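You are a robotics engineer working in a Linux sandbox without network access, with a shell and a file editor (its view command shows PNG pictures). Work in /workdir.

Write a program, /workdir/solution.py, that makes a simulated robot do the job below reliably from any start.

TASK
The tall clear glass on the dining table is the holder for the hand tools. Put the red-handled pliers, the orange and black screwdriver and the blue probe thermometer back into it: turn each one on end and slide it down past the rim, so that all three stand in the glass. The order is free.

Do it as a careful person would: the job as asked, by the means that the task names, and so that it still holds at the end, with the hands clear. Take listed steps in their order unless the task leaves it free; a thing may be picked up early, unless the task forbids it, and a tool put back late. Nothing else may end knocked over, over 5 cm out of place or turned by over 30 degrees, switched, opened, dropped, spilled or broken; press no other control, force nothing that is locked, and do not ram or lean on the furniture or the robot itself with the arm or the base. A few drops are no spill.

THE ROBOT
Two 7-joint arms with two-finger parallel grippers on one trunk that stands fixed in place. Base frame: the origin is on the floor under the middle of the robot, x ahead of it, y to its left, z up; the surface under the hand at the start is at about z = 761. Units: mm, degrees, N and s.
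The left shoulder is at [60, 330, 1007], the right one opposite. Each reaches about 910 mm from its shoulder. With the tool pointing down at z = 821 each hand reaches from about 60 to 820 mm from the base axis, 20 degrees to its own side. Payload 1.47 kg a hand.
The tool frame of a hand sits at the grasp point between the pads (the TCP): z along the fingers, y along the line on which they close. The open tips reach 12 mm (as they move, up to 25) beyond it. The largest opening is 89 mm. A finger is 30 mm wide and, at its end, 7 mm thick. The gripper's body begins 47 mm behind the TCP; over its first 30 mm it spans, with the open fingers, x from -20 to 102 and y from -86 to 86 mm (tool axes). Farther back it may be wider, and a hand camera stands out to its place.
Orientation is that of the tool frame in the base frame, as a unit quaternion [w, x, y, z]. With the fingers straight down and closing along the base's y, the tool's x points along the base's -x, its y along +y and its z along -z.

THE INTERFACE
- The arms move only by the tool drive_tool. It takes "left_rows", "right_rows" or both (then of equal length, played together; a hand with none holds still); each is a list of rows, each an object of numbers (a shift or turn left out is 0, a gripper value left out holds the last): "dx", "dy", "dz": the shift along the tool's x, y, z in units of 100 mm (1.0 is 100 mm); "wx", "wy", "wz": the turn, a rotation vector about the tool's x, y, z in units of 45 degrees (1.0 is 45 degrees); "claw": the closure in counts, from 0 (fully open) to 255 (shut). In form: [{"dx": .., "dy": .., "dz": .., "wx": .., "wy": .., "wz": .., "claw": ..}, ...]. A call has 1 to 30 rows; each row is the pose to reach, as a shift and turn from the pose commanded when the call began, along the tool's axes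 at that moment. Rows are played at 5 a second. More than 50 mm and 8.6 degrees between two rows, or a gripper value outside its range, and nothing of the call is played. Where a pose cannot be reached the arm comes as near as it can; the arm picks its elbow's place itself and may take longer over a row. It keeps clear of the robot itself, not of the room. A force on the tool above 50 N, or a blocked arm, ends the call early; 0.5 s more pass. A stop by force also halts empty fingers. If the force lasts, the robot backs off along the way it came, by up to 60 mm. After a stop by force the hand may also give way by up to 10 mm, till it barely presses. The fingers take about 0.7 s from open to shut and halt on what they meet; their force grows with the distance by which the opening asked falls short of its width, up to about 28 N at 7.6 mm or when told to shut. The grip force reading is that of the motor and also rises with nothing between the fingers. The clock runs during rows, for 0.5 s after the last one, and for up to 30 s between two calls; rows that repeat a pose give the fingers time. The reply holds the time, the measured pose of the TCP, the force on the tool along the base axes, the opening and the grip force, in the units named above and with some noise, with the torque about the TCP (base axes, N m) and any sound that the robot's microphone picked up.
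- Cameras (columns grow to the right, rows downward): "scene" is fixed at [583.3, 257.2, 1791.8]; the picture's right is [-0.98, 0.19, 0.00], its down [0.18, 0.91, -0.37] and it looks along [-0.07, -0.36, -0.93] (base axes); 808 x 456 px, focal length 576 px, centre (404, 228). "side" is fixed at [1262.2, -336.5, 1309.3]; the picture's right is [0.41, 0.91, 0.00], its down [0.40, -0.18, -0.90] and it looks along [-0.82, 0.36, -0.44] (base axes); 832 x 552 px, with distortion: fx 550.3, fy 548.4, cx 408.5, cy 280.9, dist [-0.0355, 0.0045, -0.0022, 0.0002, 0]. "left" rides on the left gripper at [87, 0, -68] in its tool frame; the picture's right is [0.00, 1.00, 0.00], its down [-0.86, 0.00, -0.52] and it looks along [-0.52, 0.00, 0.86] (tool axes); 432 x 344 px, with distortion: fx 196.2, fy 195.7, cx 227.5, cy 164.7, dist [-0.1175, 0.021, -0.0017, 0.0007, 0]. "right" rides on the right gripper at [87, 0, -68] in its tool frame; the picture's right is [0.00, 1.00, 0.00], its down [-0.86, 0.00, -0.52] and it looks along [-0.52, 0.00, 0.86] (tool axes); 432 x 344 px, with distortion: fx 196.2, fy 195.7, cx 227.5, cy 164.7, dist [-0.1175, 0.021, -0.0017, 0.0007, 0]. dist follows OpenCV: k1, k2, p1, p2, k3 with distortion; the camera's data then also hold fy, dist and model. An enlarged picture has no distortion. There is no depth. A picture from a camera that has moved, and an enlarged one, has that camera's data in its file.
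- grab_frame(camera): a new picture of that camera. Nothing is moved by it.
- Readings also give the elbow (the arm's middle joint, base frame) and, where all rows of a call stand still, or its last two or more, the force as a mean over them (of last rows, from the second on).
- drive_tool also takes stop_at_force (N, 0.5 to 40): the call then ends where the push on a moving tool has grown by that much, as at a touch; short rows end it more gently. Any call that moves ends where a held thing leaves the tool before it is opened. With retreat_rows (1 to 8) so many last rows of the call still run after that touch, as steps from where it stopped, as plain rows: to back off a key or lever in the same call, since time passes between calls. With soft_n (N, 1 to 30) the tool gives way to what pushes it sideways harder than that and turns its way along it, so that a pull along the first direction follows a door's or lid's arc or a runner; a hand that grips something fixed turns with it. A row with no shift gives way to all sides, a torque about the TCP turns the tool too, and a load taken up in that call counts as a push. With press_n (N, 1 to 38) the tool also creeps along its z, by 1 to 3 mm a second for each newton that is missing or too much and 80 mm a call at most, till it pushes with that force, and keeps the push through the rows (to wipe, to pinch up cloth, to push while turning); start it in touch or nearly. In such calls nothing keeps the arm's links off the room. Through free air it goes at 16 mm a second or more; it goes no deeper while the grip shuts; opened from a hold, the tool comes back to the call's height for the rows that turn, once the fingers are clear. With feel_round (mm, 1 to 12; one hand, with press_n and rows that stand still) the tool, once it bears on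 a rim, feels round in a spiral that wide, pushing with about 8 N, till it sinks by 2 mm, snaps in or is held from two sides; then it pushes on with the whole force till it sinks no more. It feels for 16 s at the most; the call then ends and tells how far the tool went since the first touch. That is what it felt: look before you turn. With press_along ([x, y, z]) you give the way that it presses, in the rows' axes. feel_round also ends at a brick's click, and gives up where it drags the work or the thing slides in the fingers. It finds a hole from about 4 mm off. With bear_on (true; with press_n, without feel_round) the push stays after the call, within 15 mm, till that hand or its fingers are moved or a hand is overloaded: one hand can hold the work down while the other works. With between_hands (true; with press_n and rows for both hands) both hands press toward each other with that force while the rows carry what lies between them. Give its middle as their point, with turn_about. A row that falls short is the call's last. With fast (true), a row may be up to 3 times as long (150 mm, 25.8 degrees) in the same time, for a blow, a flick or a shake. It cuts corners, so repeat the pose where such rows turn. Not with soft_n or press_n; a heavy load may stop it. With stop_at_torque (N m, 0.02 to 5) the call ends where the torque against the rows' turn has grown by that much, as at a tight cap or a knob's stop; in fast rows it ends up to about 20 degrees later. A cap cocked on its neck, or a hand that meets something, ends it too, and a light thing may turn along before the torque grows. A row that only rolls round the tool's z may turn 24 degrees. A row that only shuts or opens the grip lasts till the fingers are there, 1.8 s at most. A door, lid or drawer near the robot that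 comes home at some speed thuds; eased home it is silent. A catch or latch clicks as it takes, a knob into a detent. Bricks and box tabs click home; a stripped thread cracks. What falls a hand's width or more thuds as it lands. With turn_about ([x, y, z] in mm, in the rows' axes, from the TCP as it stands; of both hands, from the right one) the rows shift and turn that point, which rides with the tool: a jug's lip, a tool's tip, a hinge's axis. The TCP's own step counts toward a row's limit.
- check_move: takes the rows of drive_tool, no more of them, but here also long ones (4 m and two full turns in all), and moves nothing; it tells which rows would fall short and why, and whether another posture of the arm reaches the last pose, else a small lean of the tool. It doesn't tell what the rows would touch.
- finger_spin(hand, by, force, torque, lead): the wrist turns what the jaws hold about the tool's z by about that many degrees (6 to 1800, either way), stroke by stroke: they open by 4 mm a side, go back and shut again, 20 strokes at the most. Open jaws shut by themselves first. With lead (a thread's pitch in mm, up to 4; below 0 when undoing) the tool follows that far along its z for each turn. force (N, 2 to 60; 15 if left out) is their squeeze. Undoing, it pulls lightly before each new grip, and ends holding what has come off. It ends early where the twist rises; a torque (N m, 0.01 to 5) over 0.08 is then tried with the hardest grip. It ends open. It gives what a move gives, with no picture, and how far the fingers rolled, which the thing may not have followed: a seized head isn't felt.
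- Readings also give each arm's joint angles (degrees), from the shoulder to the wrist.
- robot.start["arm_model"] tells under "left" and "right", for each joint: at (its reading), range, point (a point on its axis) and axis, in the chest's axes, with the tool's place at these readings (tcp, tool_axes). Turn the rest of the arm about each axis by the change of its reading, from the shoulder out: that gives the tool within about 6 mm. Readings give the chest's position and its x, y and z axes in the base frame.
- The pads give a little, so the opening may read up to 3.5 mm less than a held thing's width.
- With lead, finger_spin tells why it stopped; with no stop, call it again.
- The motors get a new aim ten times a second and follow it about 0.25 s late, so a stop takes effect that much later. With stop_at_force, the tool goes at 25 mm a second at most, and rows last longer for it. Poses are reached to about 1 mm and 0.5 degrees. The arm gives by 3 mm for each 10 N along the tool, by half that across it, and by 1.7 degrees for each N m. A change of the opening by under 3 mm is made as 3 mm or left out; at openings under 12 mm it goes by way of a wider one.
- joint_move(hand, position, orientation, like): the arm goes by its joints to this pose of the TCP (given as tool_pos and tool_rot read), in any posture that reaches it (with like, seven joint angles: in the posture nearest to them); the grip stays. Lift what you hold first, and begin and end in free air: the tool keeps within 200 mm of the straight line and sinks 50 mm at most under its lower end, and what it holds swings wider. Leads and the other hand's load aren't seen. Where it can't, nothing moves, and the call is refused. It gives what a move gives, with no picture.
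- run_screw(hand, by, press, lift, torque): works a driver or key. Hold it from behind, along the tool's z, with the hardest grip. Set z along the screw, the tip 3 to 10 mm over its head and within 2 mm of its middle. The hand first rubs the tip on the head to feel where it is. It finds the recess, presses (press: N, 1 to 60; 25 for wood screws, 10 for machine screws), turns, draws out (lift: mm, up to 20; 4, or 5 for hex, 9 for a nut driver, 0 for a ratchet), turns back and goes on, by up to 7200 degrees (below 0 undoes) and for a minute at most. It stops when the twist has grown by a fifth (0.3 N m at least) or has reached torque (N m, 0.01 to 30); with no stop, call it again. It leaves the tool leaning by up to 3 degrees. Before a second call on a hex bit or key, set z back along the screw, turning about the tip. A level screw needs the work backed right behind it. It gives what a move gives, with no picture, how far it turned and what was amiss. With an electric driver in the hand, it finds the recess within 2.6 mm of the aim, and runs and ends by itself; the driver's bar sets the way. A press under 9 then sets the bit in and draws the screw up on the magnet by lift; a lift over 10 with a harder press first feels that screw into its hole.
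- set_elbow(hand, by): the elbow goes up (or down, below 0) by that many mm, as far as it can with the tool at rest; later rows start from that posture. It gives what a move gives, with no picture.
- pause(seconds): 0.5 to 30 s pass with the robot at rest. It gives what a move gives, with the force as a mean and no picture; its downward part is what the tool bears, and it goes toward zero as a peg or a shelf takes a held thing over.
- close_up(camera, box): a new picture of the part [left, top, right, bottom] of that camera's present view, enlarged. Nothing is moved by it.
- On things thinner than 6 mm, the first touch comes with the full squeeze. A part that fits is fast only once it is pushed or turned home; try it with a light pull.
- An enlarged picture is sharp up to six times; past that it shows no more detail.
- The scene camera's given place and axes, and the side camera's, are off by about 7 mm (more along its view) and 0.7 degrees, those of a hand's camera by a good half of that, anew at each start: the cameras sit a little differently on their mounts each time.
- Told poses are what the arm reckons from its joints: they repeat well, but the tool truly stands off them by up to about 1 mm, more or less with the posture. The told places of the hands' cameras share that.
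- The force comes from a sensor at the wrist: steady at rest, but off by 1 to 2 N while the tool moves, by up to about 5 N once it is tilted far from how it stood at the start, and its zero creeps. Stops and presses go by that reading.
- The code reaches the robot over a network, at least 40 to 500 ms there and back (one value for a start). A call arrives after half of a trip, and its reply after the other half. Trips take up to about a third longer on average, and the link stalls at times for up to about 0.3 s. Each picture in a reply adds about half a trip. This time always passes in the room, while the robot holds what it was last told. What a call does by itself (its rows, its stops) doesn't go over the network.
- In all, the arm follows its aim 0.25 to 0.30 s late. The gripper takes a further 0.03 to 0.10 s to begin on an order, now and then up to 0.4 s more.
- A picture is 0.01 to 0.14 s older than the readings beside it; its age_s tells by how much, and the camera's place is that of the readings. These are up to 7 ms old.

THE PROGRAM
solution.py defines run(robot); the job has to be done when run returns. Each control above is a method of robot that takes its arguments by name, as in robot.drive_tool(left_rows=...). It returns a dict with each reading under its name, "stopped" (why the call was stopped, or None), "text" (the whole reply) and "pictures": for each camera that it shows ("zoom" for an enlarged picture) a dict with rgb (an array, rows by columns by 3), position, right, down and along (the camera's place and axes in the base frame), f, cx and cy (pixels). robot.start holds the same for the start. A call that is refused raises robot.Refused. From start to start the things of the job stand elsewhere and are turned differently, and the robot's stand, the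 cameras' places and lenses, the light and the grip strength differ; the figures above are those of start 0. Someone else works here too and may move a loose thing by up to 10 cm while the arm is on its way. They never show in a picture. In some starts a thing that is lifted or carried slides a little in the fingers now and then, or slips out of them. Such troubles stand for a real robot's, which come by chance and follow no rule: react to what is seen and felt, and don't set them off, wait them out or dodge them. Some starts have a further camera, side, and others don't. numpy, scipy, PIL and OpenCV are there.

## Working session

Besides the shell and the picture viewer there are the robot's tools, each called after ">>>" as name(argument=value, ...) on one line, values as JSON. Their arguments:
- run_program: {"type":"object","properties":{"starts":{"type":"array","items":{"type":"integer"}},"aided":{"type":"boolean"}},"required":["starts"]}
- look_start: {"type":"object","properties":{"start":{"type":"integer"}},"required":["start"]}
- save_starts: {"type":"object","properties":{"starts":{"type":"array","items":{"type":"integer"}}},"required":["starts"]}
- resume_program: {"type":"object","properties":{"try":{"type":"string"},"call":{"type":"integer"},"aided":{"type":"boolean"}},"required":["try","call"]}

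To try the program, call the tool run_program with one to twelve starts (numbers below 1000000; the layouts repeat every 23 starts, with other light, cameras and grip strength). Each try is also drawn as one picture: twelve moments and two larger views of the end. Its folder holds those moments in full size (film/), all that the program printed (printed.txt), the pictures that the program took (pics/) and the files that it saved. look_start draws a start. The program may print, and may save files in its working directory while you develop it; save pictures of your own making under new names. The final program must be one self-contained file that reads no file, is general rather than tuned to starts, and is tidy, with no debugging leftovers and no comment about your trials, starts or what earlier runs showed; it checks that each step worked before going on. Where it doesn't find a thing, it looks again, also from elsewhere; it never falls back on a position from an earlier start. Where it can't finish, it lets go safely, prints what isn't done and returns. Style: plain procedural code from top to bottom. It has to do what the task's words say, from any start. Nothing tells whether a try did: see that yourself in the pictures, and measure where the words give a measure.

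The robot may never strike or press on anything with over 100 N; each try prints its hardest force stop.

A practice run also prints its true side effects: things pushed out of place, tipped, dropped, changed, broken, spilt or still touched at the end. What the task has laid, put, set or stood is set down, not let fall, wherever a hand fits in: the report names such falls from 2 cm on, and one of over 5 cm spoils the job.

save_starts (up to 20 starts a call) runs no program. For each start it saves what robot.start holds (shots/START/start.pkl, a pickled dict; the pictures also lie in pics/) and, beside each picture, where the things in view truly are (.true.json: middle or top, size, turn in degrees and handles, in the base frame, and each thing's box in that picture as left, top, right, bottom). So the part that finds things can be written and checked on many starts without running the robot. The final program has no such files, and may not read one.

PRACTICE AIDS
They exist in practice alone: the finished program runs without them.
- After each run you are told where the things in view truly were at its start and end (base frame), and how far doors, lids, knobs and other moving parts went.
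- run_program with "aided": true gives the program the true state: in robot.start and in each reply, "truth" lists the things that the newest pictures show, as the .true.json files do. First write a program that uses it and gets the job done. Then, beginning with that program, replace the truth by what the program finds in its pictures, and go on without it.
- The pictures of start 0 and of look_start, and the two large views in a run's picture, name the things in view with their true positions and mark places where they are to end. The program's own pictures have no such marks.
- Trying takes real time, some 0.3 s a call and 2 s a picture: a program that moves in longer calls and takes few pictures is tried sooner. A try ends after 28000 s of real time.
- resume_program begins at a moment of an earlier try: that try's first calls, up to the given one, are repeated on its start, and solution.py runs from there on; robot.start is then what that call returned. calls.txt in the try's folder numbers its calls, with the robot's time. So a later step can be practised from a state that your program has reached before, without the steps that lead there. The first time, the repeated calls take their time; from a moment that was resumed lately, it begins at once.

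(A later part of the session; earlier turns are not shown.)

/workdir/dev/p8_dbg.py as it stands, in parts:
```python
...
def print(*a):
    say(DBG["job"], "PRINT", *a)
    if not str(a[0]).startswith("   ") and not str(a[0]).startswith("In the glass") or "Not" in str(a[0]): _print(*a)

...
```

View /workdir/runs/018_start214/film.png

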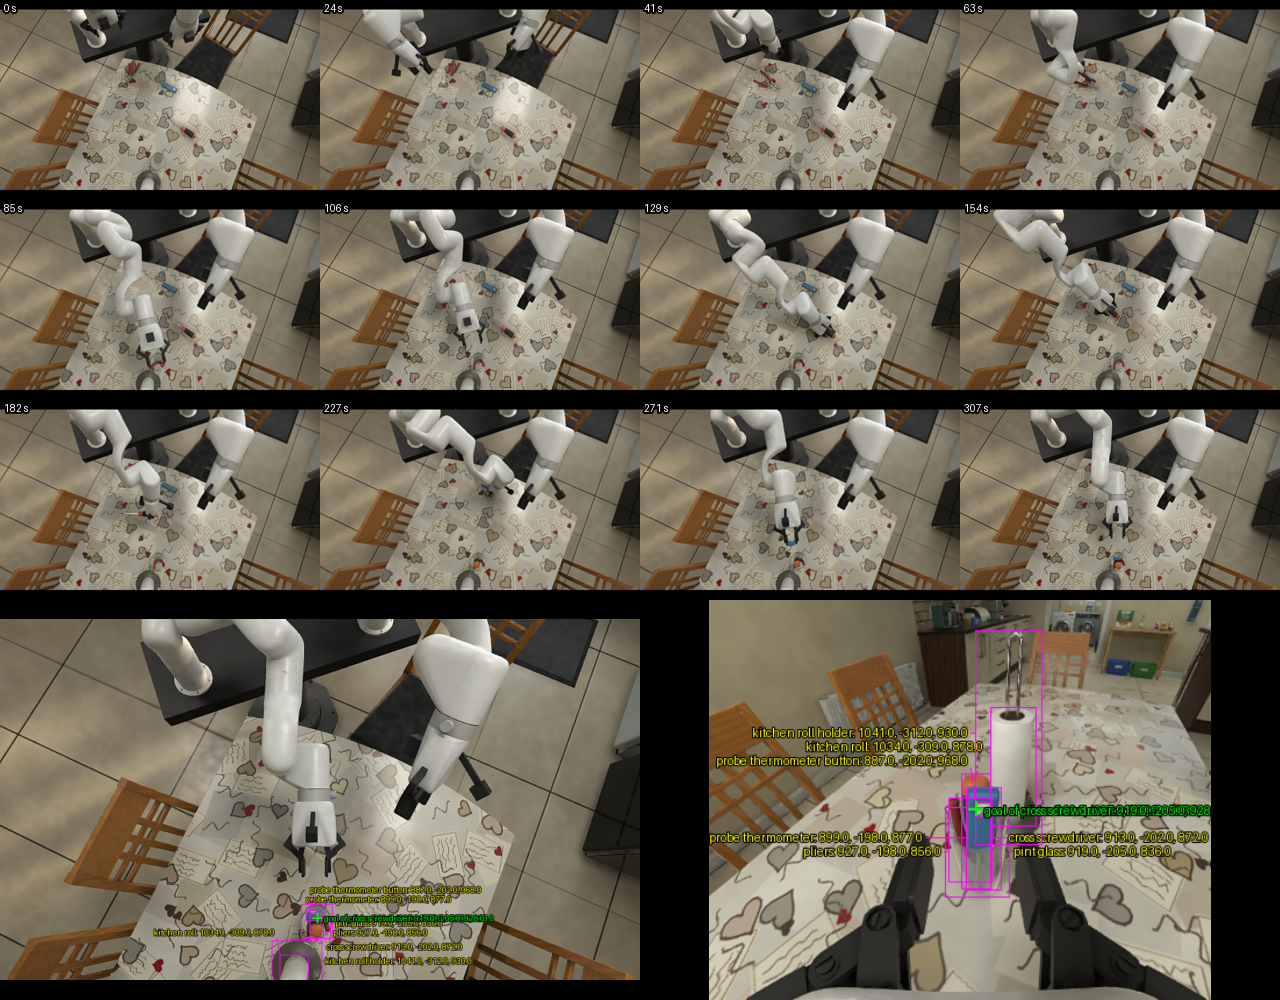

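>>> run_program(starts=[219,220,221,222,223,224,225,226,227,228,229,237])

```text
start 219: the program ran to its end; ended at 233 s after 194 calls; force stops 0; side effects: none; picture: runs/019_start219/film.png
truly, at the start (base frame, mm): probe thermometer middle [543.0, -6.0, 769.0], turned -144.0 degrees; pint glass middle [761.0, -81.0, 836.0], turned -1.0 degrees; pliers middle [410.0, -175.0, 769.0], turned -121.0 degrees; cross screwdriver middle [829.0, 300.0, 776.0], turned 58.0 degrees
truly, at the end (base frame, mm): probe thermometer middle [752.0, -69.0, 875.0], turned -132.0 degrees; pint glass middle [761.0, -81.0, 836.0], turned -1.0 degrees; pliers middle [772.0, -74.0, 856.0], turned 173.0 degrees; cross screwdriver middle [763.0, -80.0, 869.0], turned 145.0 degrees; probe thermometer button middle [756.0, -51.0, 965.0], slid to -0.0 (shut 0.0, open 3.0)
truly, parts that move: probe thermometer button slides from 0 (shut) to 3 (open) mm: -0 at the start, -0 to -0 on the way, -0 at the end
In the glass: the pliers.
In the glass: the screwdriver.
In the glass: the thermometer.

start 220: the program ran to its end; ended at 301 s after 224 calls; force stops 0; side effects: none; picture: runs/019_start220/film.png
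truly, at the start (base frame, mm): probe thermometer middle [587.0, 45.0, 769.0], turned -171.0 degrees; pint glass middle [738.0, -49.0, 836.0], turned 62.0 degrees; pliers middle [611.0, -217.0, 769.0], turned 61.0 degrees; cross screwdriver middle [828.0, 227.0, 776.0], turned 140.0 degrees
truly, at the end (base frame, mm): probe thermometer middle [722.0, -44.0, 875.0], turned 55.0 degrees; pint glass middle [738.0, -49.0, 836.0], turned 62.0 degrees; pliers middle [749.0, -46.0, 856.0], turned 180.0 degrees; cross screwdriver middle [735.0, -45.0, 870.0], turned 144.0 degrees; probe thermometer button middle [700.0, -58.0, 963.0], slid to -0.0 (shut 0.0, open 3.0)
truly, parts that move: probe thermometer button slides from 0 (shut) to 3 (open) mm: -0 at the start, -0 to -0 on the way, -0 at the end
In the glass: the pliers.
In the glass: the screwdriver.
In the glass: the thermometer.

start 221: the program ran to its end; ended at 280 s after 236 calls; force stops 0; side effects: none; picture: runs/019_start221/film.png
truly, at the start (base frame, mm): probe thermometer middle [541.0, 47.0, 769.0], turned 122.0 degrees; pint glass middle [749.0, -100.0, 836.0], turned -81.0 degrees; pliers middle [474.0, -106.0, 769.0], turned -165.0 degrees; cross screwdriver middle [728.0, 212.0, 776.0], turned 119.0 degrees; probe thermometer button middle [590.0, -30.0, 779.0], slid to -0.0 (shut 0.0, open 3.0)
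truly, at the end (base frame, mm): probe thermometer middle [735.0, -100.0, 874.0], turned 79.0 degrees; pint glass middle [749.0, -100.0, 836.0], turned -81.0 degrees; pliers middle [760.0, -96.0, 856.0], turned 178.0 degrees; cross screwdriver middle [750.0, -102.0, 869.0], turned 155.0 degrees; probe thermometer button middle [722.0, -116.0, 964.0], slid to -0.0 (shut 0.0, open 3.0)
truly, parts that move: probe thermometer button slides from 0 (shut) to 3 (open) mm: -0 at the start, -0 to -0 on the way, -0 at the end
The screwdriver slipped out of the fingers.
In the glass: the pliers.
In the glass: the screwdriver.
In the glass: the thermometer.

start 222: the program ran to its end; ended at 369 s after 258 calls; force stops 0; side effects: none; picture: runs/019_start222/film.png
truly, at the start (base frame, mm): probe thermometer middle [324.0, 424.0, 769.0], turned 85.0 degrees; pint glass middle [546.0, 508.0, 836.0], turned 138.0 degrees; pliers middle [371.0, 99.0, 769.0], turned 120.0 degrees; cross screwdriver middle [404.0, 741.0, 776.0], turned 85.0 degrees; probe thermometer button middle [315.0, 333.0, 779.0], slid to -0.0 (shut 0.0, open 3.0)
truly, at the end (base frame, mm): probe thermometer middle [534.0, 493.0, 876.0], turned 133.0 degrees; pint glass middle [546.0, 508.0, 836.0], turned 138.0 degrees; pliers middle [546.0, 521.0, 856.0], turned -117.0 degrees; cross screwdriver middle [542.0, 504.0, 872.0], turned -147.0 degrees; probe thermometer button middle [537.0, 475.0, 967.0], slid to -0.0 (shut 0.0, open 3.0)
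truly, parts that move: probe thermometer button slides from 0 (shut) to 3 (open) mm: -0 at the start, -0 to -0 on the way, -0 at the end
The pliers slipped out of the fingers.
In the glass: the pliers.
In the glass: the screwdriver.
In the glass: the thermometer.

start 223: the program ran to its end; ended at 301 s after 242 calls; force stops 0; side effects: none; picture: runs/019_start223/film.png
truly, at the start (base frame, mm): probe thermometer middle [675.0, 42.0, 769.0], turned -47.0 degrees; pint glass middle [899.0, -41.0, 836.0], turned -155.0 degrees; pliers middle [399.0, -256.0, 769.0], turned 78.0 degrees; cross screwdriver middle [902.0, 312.0, 776.0], turned 54.0 degrees; probe thermometer button middle [613.0, 109.0, 779.0], slid to -0.0 (shut 0.0, open 3.0)
truly, at the end (base frame, mm): probe thermometer middle [887.0, -51.0, 875.0], turned 117.0 degrees; pint glass middle [899.0, -41.0, 836.0], turned -155.0 degrees; pliers middle [906.0, -33.0, 856.0], turned -144.0 degrees; cross screwdriver middle [901.0, -40.0, 869.0], turned -174.0 degrees; probe thermometer button middle [887.0, -69.0, 965.0], slid to -0.0 (shut 0.0, open 3.0); kitchen roll middle [1034.0, -309.0, 878.0], turned 45.0 degrees; kitchen roll holder middle [1041.0, -312.0, 930.0], turned 45.0 degrees
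truly, parts that move: probe thermometer button slides from 0 (shut) to 3 (open) mm: -0 at the start, -0 to -0 on the way, -0 at the end
joint_move was refused: it found no way there; nothing moved
In the glass: the pliers.
In the glass: the screwdriver.
In the glass: the thermometer.

start 224: the program ran to its end; ended at 286 s after 216 calls; force stops 0; side effects: none; picture: runs/019_start224/film.png
truly, at the start (base frame, mm): probe thermometer middle [743.0, -29.0, 769.0], turned 12.0 degrees; pint glass middle [921.0, -212.0, 836.0], turned 59.0 degrees; pliers middle [529.0, -97.0, 769.0], turned -47.0 degrees; cross screwdriver middle [825.0, 290.0, 776.0], turned -111.0 degrees
truly, at the end (base frame, mm): probe thermometer middle [899.0, -208.0, 877.0], turned 92.0 degrees; pint glass middle [921.0, -212.0, 836.0], turned 59.0 degrees; pliers middle [929.0, -205.0, 856.0], turned -152.0 degrees; cross screwdriver middle [914.0, -210.0, 872.0], turned 151.0 degrees; probe thermometer button middle [889.0, -211.0, 969.0], slid to -0.0 (shut 0.0, open 3.0); kitchen roll middle [998.0, -344.0, 878.0], turned 45.0 degrees; kitchen roll holder middle [1006.0, -348.0, 930.0], turned 45.0 degrees
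truly, parts that move: probe thermometer button slides from 0 (shut) to 3 (open) mm: -0 at the start, -0 to -0 on the way, -0 at the end
In the glass: the pliers.
In the glass: the screwdriver.
In the glass: the thermometer.

start 225: the program ran to its end; ended at 249 s after 219 calls; force stops 0; side effects: none; picture: runs/019_start225/film.png
truly, at the start (base frame, mm): probe thermometer middle [578.0, 89.0, 769.0], turned 156.0 degrees; pint glass middle [870.0, -123.0, 836.0], turned 85.0 degrees; pliers middle [493.0, -213.0, 769.0], turned 108.0 degrees; cross screwdriver middle [868.0, 278.0, 776.0], turned 68.0 degrees
truly, at the end (base frame, mm): probe thermometer middle [851.0, -116.0, 877.0], turned 49.0 degrees; pint glass middle [870.0, -123.0, 836.0], turned 85.0 degrees; pliers middle [879.0, -115.0, 856.0], turned -156.0 degrees; cross screwdriver middle [872.0, -123.0, 869.0], turned 166.0 degrees; probe thermometer button middle [833.0, -121.0, 967.0], slid to -0.0 (shut 0.0, open 3.0); kitchen roll middle [998.0, -344.0, 878.0], turned 45.0 degrees; kitchen roll holder middle [1006.0, -348.0, 930.0], turned 45.0 degrees
truly, parts that move: probe thermometer button slides from 0 (shut) to 3 (open) mm: -0 at the start, -0 to -0 on the way, -0 at the end
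In the glass: the pliers.
In the glass: the screwdriver.
In the glass: the thermometer.

start 226: the program ran to its end; ended at 354 s after 235 calls; force stops 0; side effects: none; picture: runs/019_start226/film.png
truly, at the start (base frame, mm): probe thermometer middle [471.0, -61.0, 769.0], turned 31.0 degrees; pint glass middle [795.0, -33.0, 836.0], turned -17.0 degrees; pliers middle [431.0, -232.0, 769.0], turned 40.0 degrees; cross screwdriver middle [747.0, 195.0, 776.0], turned 116.0 degrees; probe thermometer button middle [393.0, -108.0, 779.0], slid to -0.0 (shut 0.0, open 3.0)
truly, at the end (base frame, mm): probe thermometer middle [784.0, -39.0, 874.0], turned 99.0 degrees; pint glass middle [795.0, -33.0, 836.0], turned -17.0 degrees; pliers middle [802.0, -26.0, 855.0], turned -151.0 degrees; cross screwdriver middle [797.0, -33.0, 869.0], turned 170.0 degrees; probe thermometer button middle [777.0, -61.0, 963.0], slid to -0.0 (shut 0.0, open 3.0)
truly, parts that move: probe thermometer button slides from 0 (shut) to 3 (open) mm: -0 at the start, -0 to -0 on the way, -0 at the end
In the glass: the pliers.
In the glass: the screwdriver.
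In the glass: the thermometer.

start 227: the program ran to its end; ended at 268 s after 225 calls; force stops 0; side effects: none; picture: runs/019_start227/film.png
truly, at the start (base frame, mm): probe thermometer middle [647.0, 145.0, 769.0], turned 72.0 degrees; pint glass middle [789.0, 96.0, 836.0], turned -25.0 degrees; pliers middle [466.0, -163.0, 769.0], turned 17.0 degrees; cross screwdriver middle [813.0, 290.0, 776.0], turned -93.0 degrees
truly, at the end (base frame, mm): probe thermometer middle [781.0, 86.0, 874.0], turned 125.0 degrees; pint glass middle [789.0, 96.0, 836.0], turned -25.0 degrees; pliers middle [793.0, 107.0, 856.0], turned -134.0 degrees; cross screwdriver middle [791.0, 97.0, 869.0], turned -161.0 degrees; probe thermometer button middle [785.0, 63.0, 963.0], slid to -0.0 (shut 0.0, open 3.0)
truly, parts that move: probe thermometer button slides from 0 (shut) to 3 (open) mm: -0 at the start, -0 to -0 on the way, -0 at the end
In the glass: the pliers.
In the glass: the screwdriver.
In the glass: the thermometer.

start 228: the program ran to its end; ended at 539 s after 343 calls; force stops 0; side effects: none; picture: runs/019_start228/film.png
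truly, at the start (base frame, mm): probe thermometer middle [685.0, 153.0, 769.0], turned 68.0 degrees; pint glass middle [754.0, -1.0, 836.0], turned 53.0 degrees; pliers middle [465.0, -182.0, 769.0], turned -98.0 degrees; cross screwdriver middle [786.0, 276.0, 776.0], turned 135.0 degrees
truly, at the end (base frame, mm): probe thermometer middle [742.0, 4.0, 874.0], turned -98.0 degrees; pint glass middle [754.0, -1.0, 836.0], turned 53.0 degrees; pliers middle [756.0, 9.0, 855.0], turned -117.0 degrees; cross screwdriver middle [756.0, 1.0, 869.0], turned -170.0 degrees; probe thermometer button middle [736.0, 25.0, 963.0], slid to -0.0 (shut 0.0, open 3.0)
truly, parts that move: probe thermometer button slides from 0 (shut) to 3 (open) mm: -0 at the start, -0 to -0 on the way, -0 at the end
The pliers slipped out of the fingers.
The thermometer slipped out of the fingers.
The thermometer slipped out of the fingers.
In the glass: the pliers.
In the glass: the screwdriver.
In the glass: the thermometer.

start 229: the program ran to its end; ended at 304 s after 262 calls; force stops 0; side effects: none; picture: runs/019_start229/film.png
truly, at the start (base frame, mm): probe thermometer middle [696.0, 14.0, 769.0], turned -134.0 degrees; pint glass middle [823.0, -9.0, 836.0], turned -51.0 degrees; pliers middle [388.0, -128.0, 769.0], turned -150.0 degrees; cross screwdriver middle [831.0, 220.0, 776.0], turned 74.0 degrees
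truly, at the end (base frame, mm): probe thermometer middle [812.0, -4.0, 874.0], turned -97.0 degrees; pint glass middle [823.0, -9.0, 836.0], turned -51.0 degrees; pliers middle [830.0, 0.0, 856.0], turned -161.0 degrees; cross screwdriver middle [825.0, -7.0, 869.0], turned 166.0 degrees; probe thermometer button middle [805.0, 19.0, 963.0], slid to -0.0 (shut 0.0, open 3.0)
truly, parts that move: probe thermometer button slides from 0 (shut) to 3 (open) mm: -0 at the start, -0 to -0 on the way, -0 at the end
In the glass: the pliers.
In the glass: the screwdriver.
In the glass: the thermometer.

start 237: the program ran to its end; ended at 525 s after 419 calls; force stops 0; side effects: none; picture: runs/019_start237/film.png
truly, at the start (base frame, mm): probe thermometer middle [503.0, -32.0, 769.0], turned -138.0 degrees; pint glass middle [923.0, -207.0, 836.0], turned -10.0 degrees; pliers middle [362.0, -197.0, 769.0], turned -49.0 degrees; cross screwdriver middle [801.0, -15.0, 776.0], turned -147.0 degrees; probe thermometer button middle [571.0, 30.0, 779.0], slid to -0.0 (shut 0.0, open 3.0)
truly, at the end (base frame, mm): probe thermometer middle [916.0, -212.0, 875.0], turned 116.0 degrees; pint glass middle [927.0, -202.0, 836.0], turned -4.0 degrees; pliers middle [928.0, -207.0, 854.0], turned 109.0 degrees; cross screwdriver middle [947.0, -205.0, 871.0], turned 113.0 degrees; probe thermometer button middle [914.0, -226.0, 966.0], slid to -0.0 (shut 0.0, open 3.0); kitchen roll middle [1034.0, -309.0, 878.0], turned 45.0 degrees; kitchen roll holder middle [1041.0, -312.0, 930.0], turned 45.0 degrees
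truly, parts that move: probe thermometer button slides from 0 (shut) to 3 (open) mm: -0 at the start, -0 to -0 on the way, -0 at the end
The pliers slipped out of the fingers.
The pliers slipped out of the fingers.
The pliers slipped out of the fingers.
The screwdriver slipped out of the fingers.
In the glass: the pliers.
In the glass: the screwdriver.
In the glass: the thermometer.
```

View /workdir/runs/019_start237/film.png

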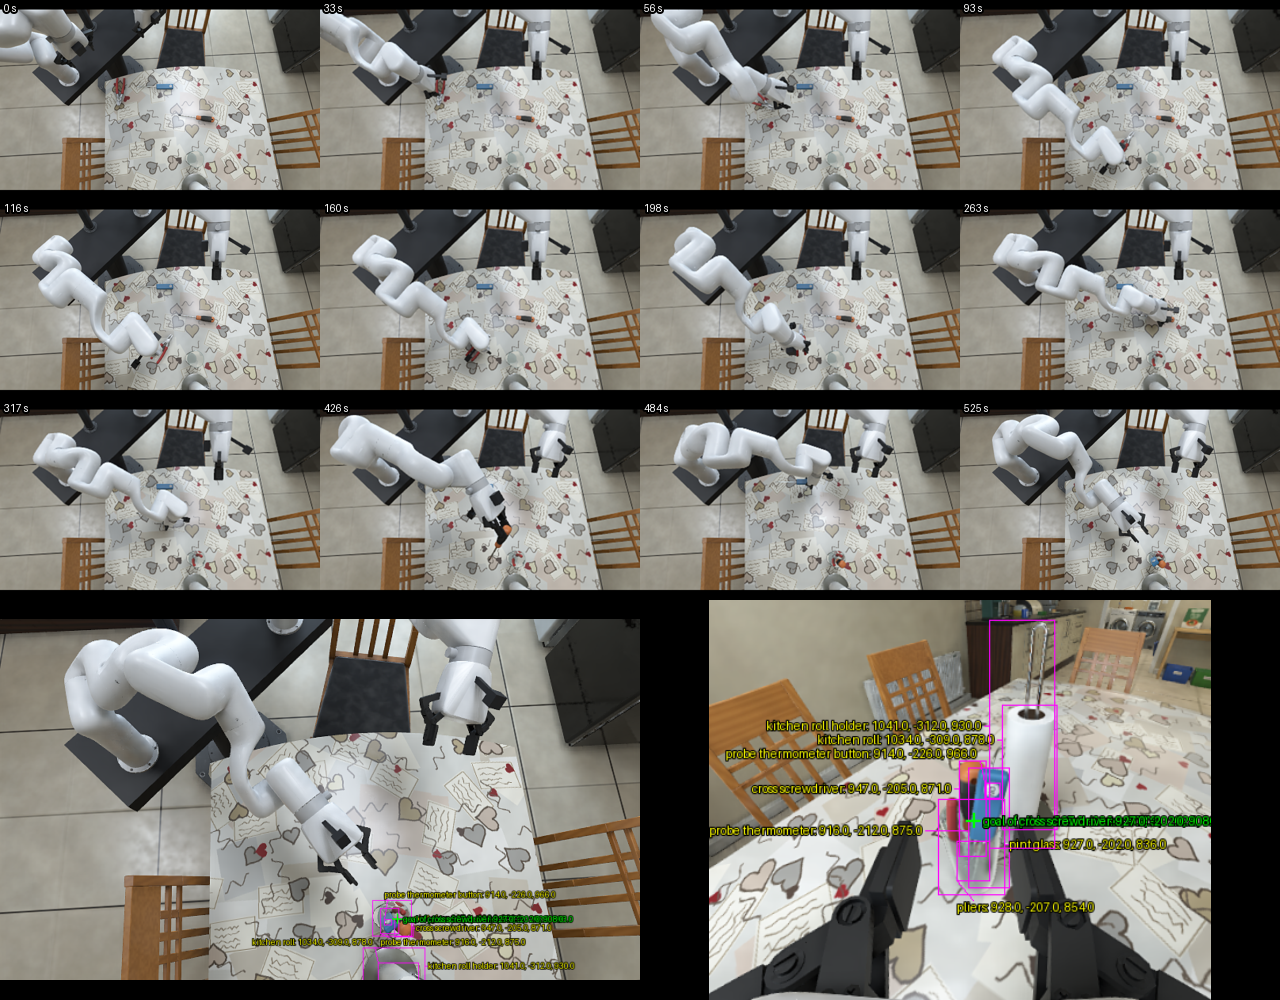

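```bash
cd /workdir; md5sum solution.py
grep -n "open(\|pickle\|truth\|DBG\|dbg\|sleep" solution.py; echo ---; grep -n "#" solution.py | grep -v "# -----" | cut -c1-160; echo ---; for d in runs/018_* runs/019_*; do echo $d $(grep -c slipped $d/printed.txt); done | awk '{n+=($2>0); s+=$2} END{print n" tries with slips, "s" slips"}'
python3 - <<'EOF'
import ast
src=open('/workdir/solution.py').read(); t=ast.parse(src)
names=[n.id for n in ast.walk(t) if isinstance(n,ast.Name) and isinstance(n.ctx,ast.Load)]
defs=[n.name for n in t.body if isinstance(n,ast.FunctionDef)]+[x.id for n in t.body if isinstance(n,ast.Assign) for tt in n.targets for x in ast.walk(tt) if isinstance(x,ast.Name)]
print('unused top-level:',[d for d in defs if d not in names])
import builtins, symtable
st=symtable.symtable(src,'s','exec'); top={s.get_name() for s in st.get_symbols() if s.is_assigned() or s.is_imported() or s.is_namespace()}
def walk(s):
    for c in s.get_children():
        for y in c.get_symbols():
            if y.is_global() and y.get_name() not in top and not hasattr(builtins,y.get_name()): print('undefined',c.get_name(),y.get_name())
        walk(c)
walk(st)
for f in t.body:
    if isinstance(f,ast.FunctionDef):
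        loads={n.id for n in ast.walk(f) if isinstance(n,ast.Name) and isinstance(n.ctx,ast.Load)}
        st_={n.id for n in ast.walk(f) if isinstance(n,ast.Name) and isinstance(n.ctx,ast.Store)}|{a.arg for a in f.args.args}
        u=st_-loads-{'_'}
        if u: print('unused in',f.name,u)
EOF
```

```text
edbcdaab855b569546bbb411a85d7b78  solution.py
39:def swung_open(parts, angle):
78:FORMS = {"pliers": [dict(PLIERS, parts=swung_open(PLIERS["parts"], angle)) for angle in np.arange(0, 19, 1.75)],
---
23:# The glass: height, thickness of its bottom, outer radii and thickness of its wall (mm).
46:# A tool's frame has its origin at the rear end, x towards the tip and z towards the side it lies on.
47:#   height, droop: of its axis as it lies
48:#   gap: between the finger tips and the table as it is taken
49:#   grip, balance, pinch: where along it to hold it for the glass, to lay it elsewhere, and at most to drag it
50:#   leans: (lean of the fingers towards the tip, camera on the tip's side or not) for the glass, with their cost
51:#   seat: where its axis is to pass the glass's rim and floor, ahead of and left of the middle as the hand sees it
54:# The heavy pliers stay put only if the pads lie squarely on their handles.
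73:# On its narrow side the thermometer is taken by its faces, well ahead of its button.
77:# The forms in which each tool may be found, in the order in which the tools go into the glass.
81:# The hand behind its fingers as balls in the tool frame, and the robot's own stand in the base frame.
88:HOVER = 80.0  # height from which the hand goes down to a lying tool
89:OVER_RIM = 22.0  # how high the tip passes over the rim
90:STAND_OFF = 80.0  # how far before the glass a tool is brought upright
91:LET_GO = 14.0  # by how much the fingers open to let a tool go
92:LONGEST_DROP = 15.0  # how far a tool may slide down by itself where the hand can't follow it into the glass
93:DETOUR_COST = 3.5  # what a straight plan may cost beyond the best, before laying the tool elsewhere is weighed
94:DRAG_COST = 9.0  # likewise, before dragging it is weighed
95:MOST_TRIES = 12  # how often a tool is taken up at the most
97:CHAIR_HEIGHT = 300.0  # over the table
99:# Where the hands look at the table from: degrees round from the robot's side, distance, and the camera's rolls.
104:# Maps of the table: the corner and cell size (mm), and the number of cells along x and y.
---
8 tries with slips, 15 slips
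unused top-level: []
```

```bash
cd /workdir/runs/019_start237; ls; ls film; head -3 calls.txt | cut -c1-200; awk '{print}' calls.txt | cut -c1-150 | sed -n '150,235p'
```

```text
calls.txt
film
film.png
pics
printed.txt
solution.py
00_0s.png
01_33s.png
02_56s.png
03_93s.png
04_116s.png
05_160s.png
06_198s.png
07_263s.png
08_317s.png
09_426s.png
10_484s.png
11_525s.png
1 2.6 s joint_move
2 3.9 s joint_move
3 6.1 s joint_move
150 199.8 s joint_move
151 201.7 s joint_move
152 201.9 s grab_frame
153 202.1 s close_up
154 202.3 s close_up
155 202.6 s close_up
156 202.8 s close_up
157 203.4 s check_move
158 205.7 s drive_tool
159 205.9 s grab_frame
160 206.1 s close_up
161 206.3 s close_up
162 209.6 s drive_tool
163 209.8 s grab_frame
164 210.0 s close_up
165 210.2 s close_up
166 213.5 s drive_tool
167 213.7 s grab_frame
168 214.1 s close_up
169 214.3 s close_up
170 216.6 s drive_tool
171 218.1 s drive_tool
172 220.5 s drive_tool
173 222.2 s pause
174 222.3 s check_move
175 224.9 s drive_tool
176 225.0 s grab_frame
177 225.2 s grab_frame
178 225.4 s grab_frame
179 226.0 s close_up
180 226.2 s close_up
181 230.0 s joint_move
182 231.6 s joint_move
183 231.8 s grab_frame
184 233.9 s drive_tool
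185 235.7 s joint_move
186 238.1 s joint_move
187 239.9 s joint_move
188 240.0 s grab_frame
189 242.6 s joint_move
190 242.7 s grab_frame
191 245.3 s joint_move
192 248.2 s joint_move
193 248.5 s grab_frame
194 248.7 s grab_frame
195 249.5 s close_up
196 249.7 s close_up
197 249.9 s close_up
198 255.7 s joint_move
199 257.4 s drive_tool
200 259.4 s joint_move
201 260.9 s joint_move
202 262.5 s joint_move
203 262.6 s grab_frame
204 263.7 s drive_tool
205 266.0 s drive_tool
206 266.1 s grab_frame
207 268.4 s drive_tool
208 268.6 s grab_frame
209 272.5 s drive_tool
210 272.7 s grab_frame
211 274.5 s drive_tool
212 277.1 s drive_tool
213 277.3 s grab_frame
214 277.5 s close_up
215 277.7 s close_up
216 279.8 s joint_move
217 281.4 s joint_move
218 281.5 s grab_frame
219 281.7 s close_up
220 281.9 s close_up
221 282.2 s grab_frame
222 282.4 s grab_frame
223 282.6 s grab_frame
224 283.1 s close_up
225 283.4 s close_up
226 284.6 s drive_tool
227 288.1 s drive_tool
228 291.3 s drive_tool
229 293.0 s pause
230 294.7 s drive_tool
231 297.1 s drive_tool
232 297.3 s grab_frame
233 297.5 s grab_frame
234 297.7 s grab_frame
235 298.3 s close_up
```

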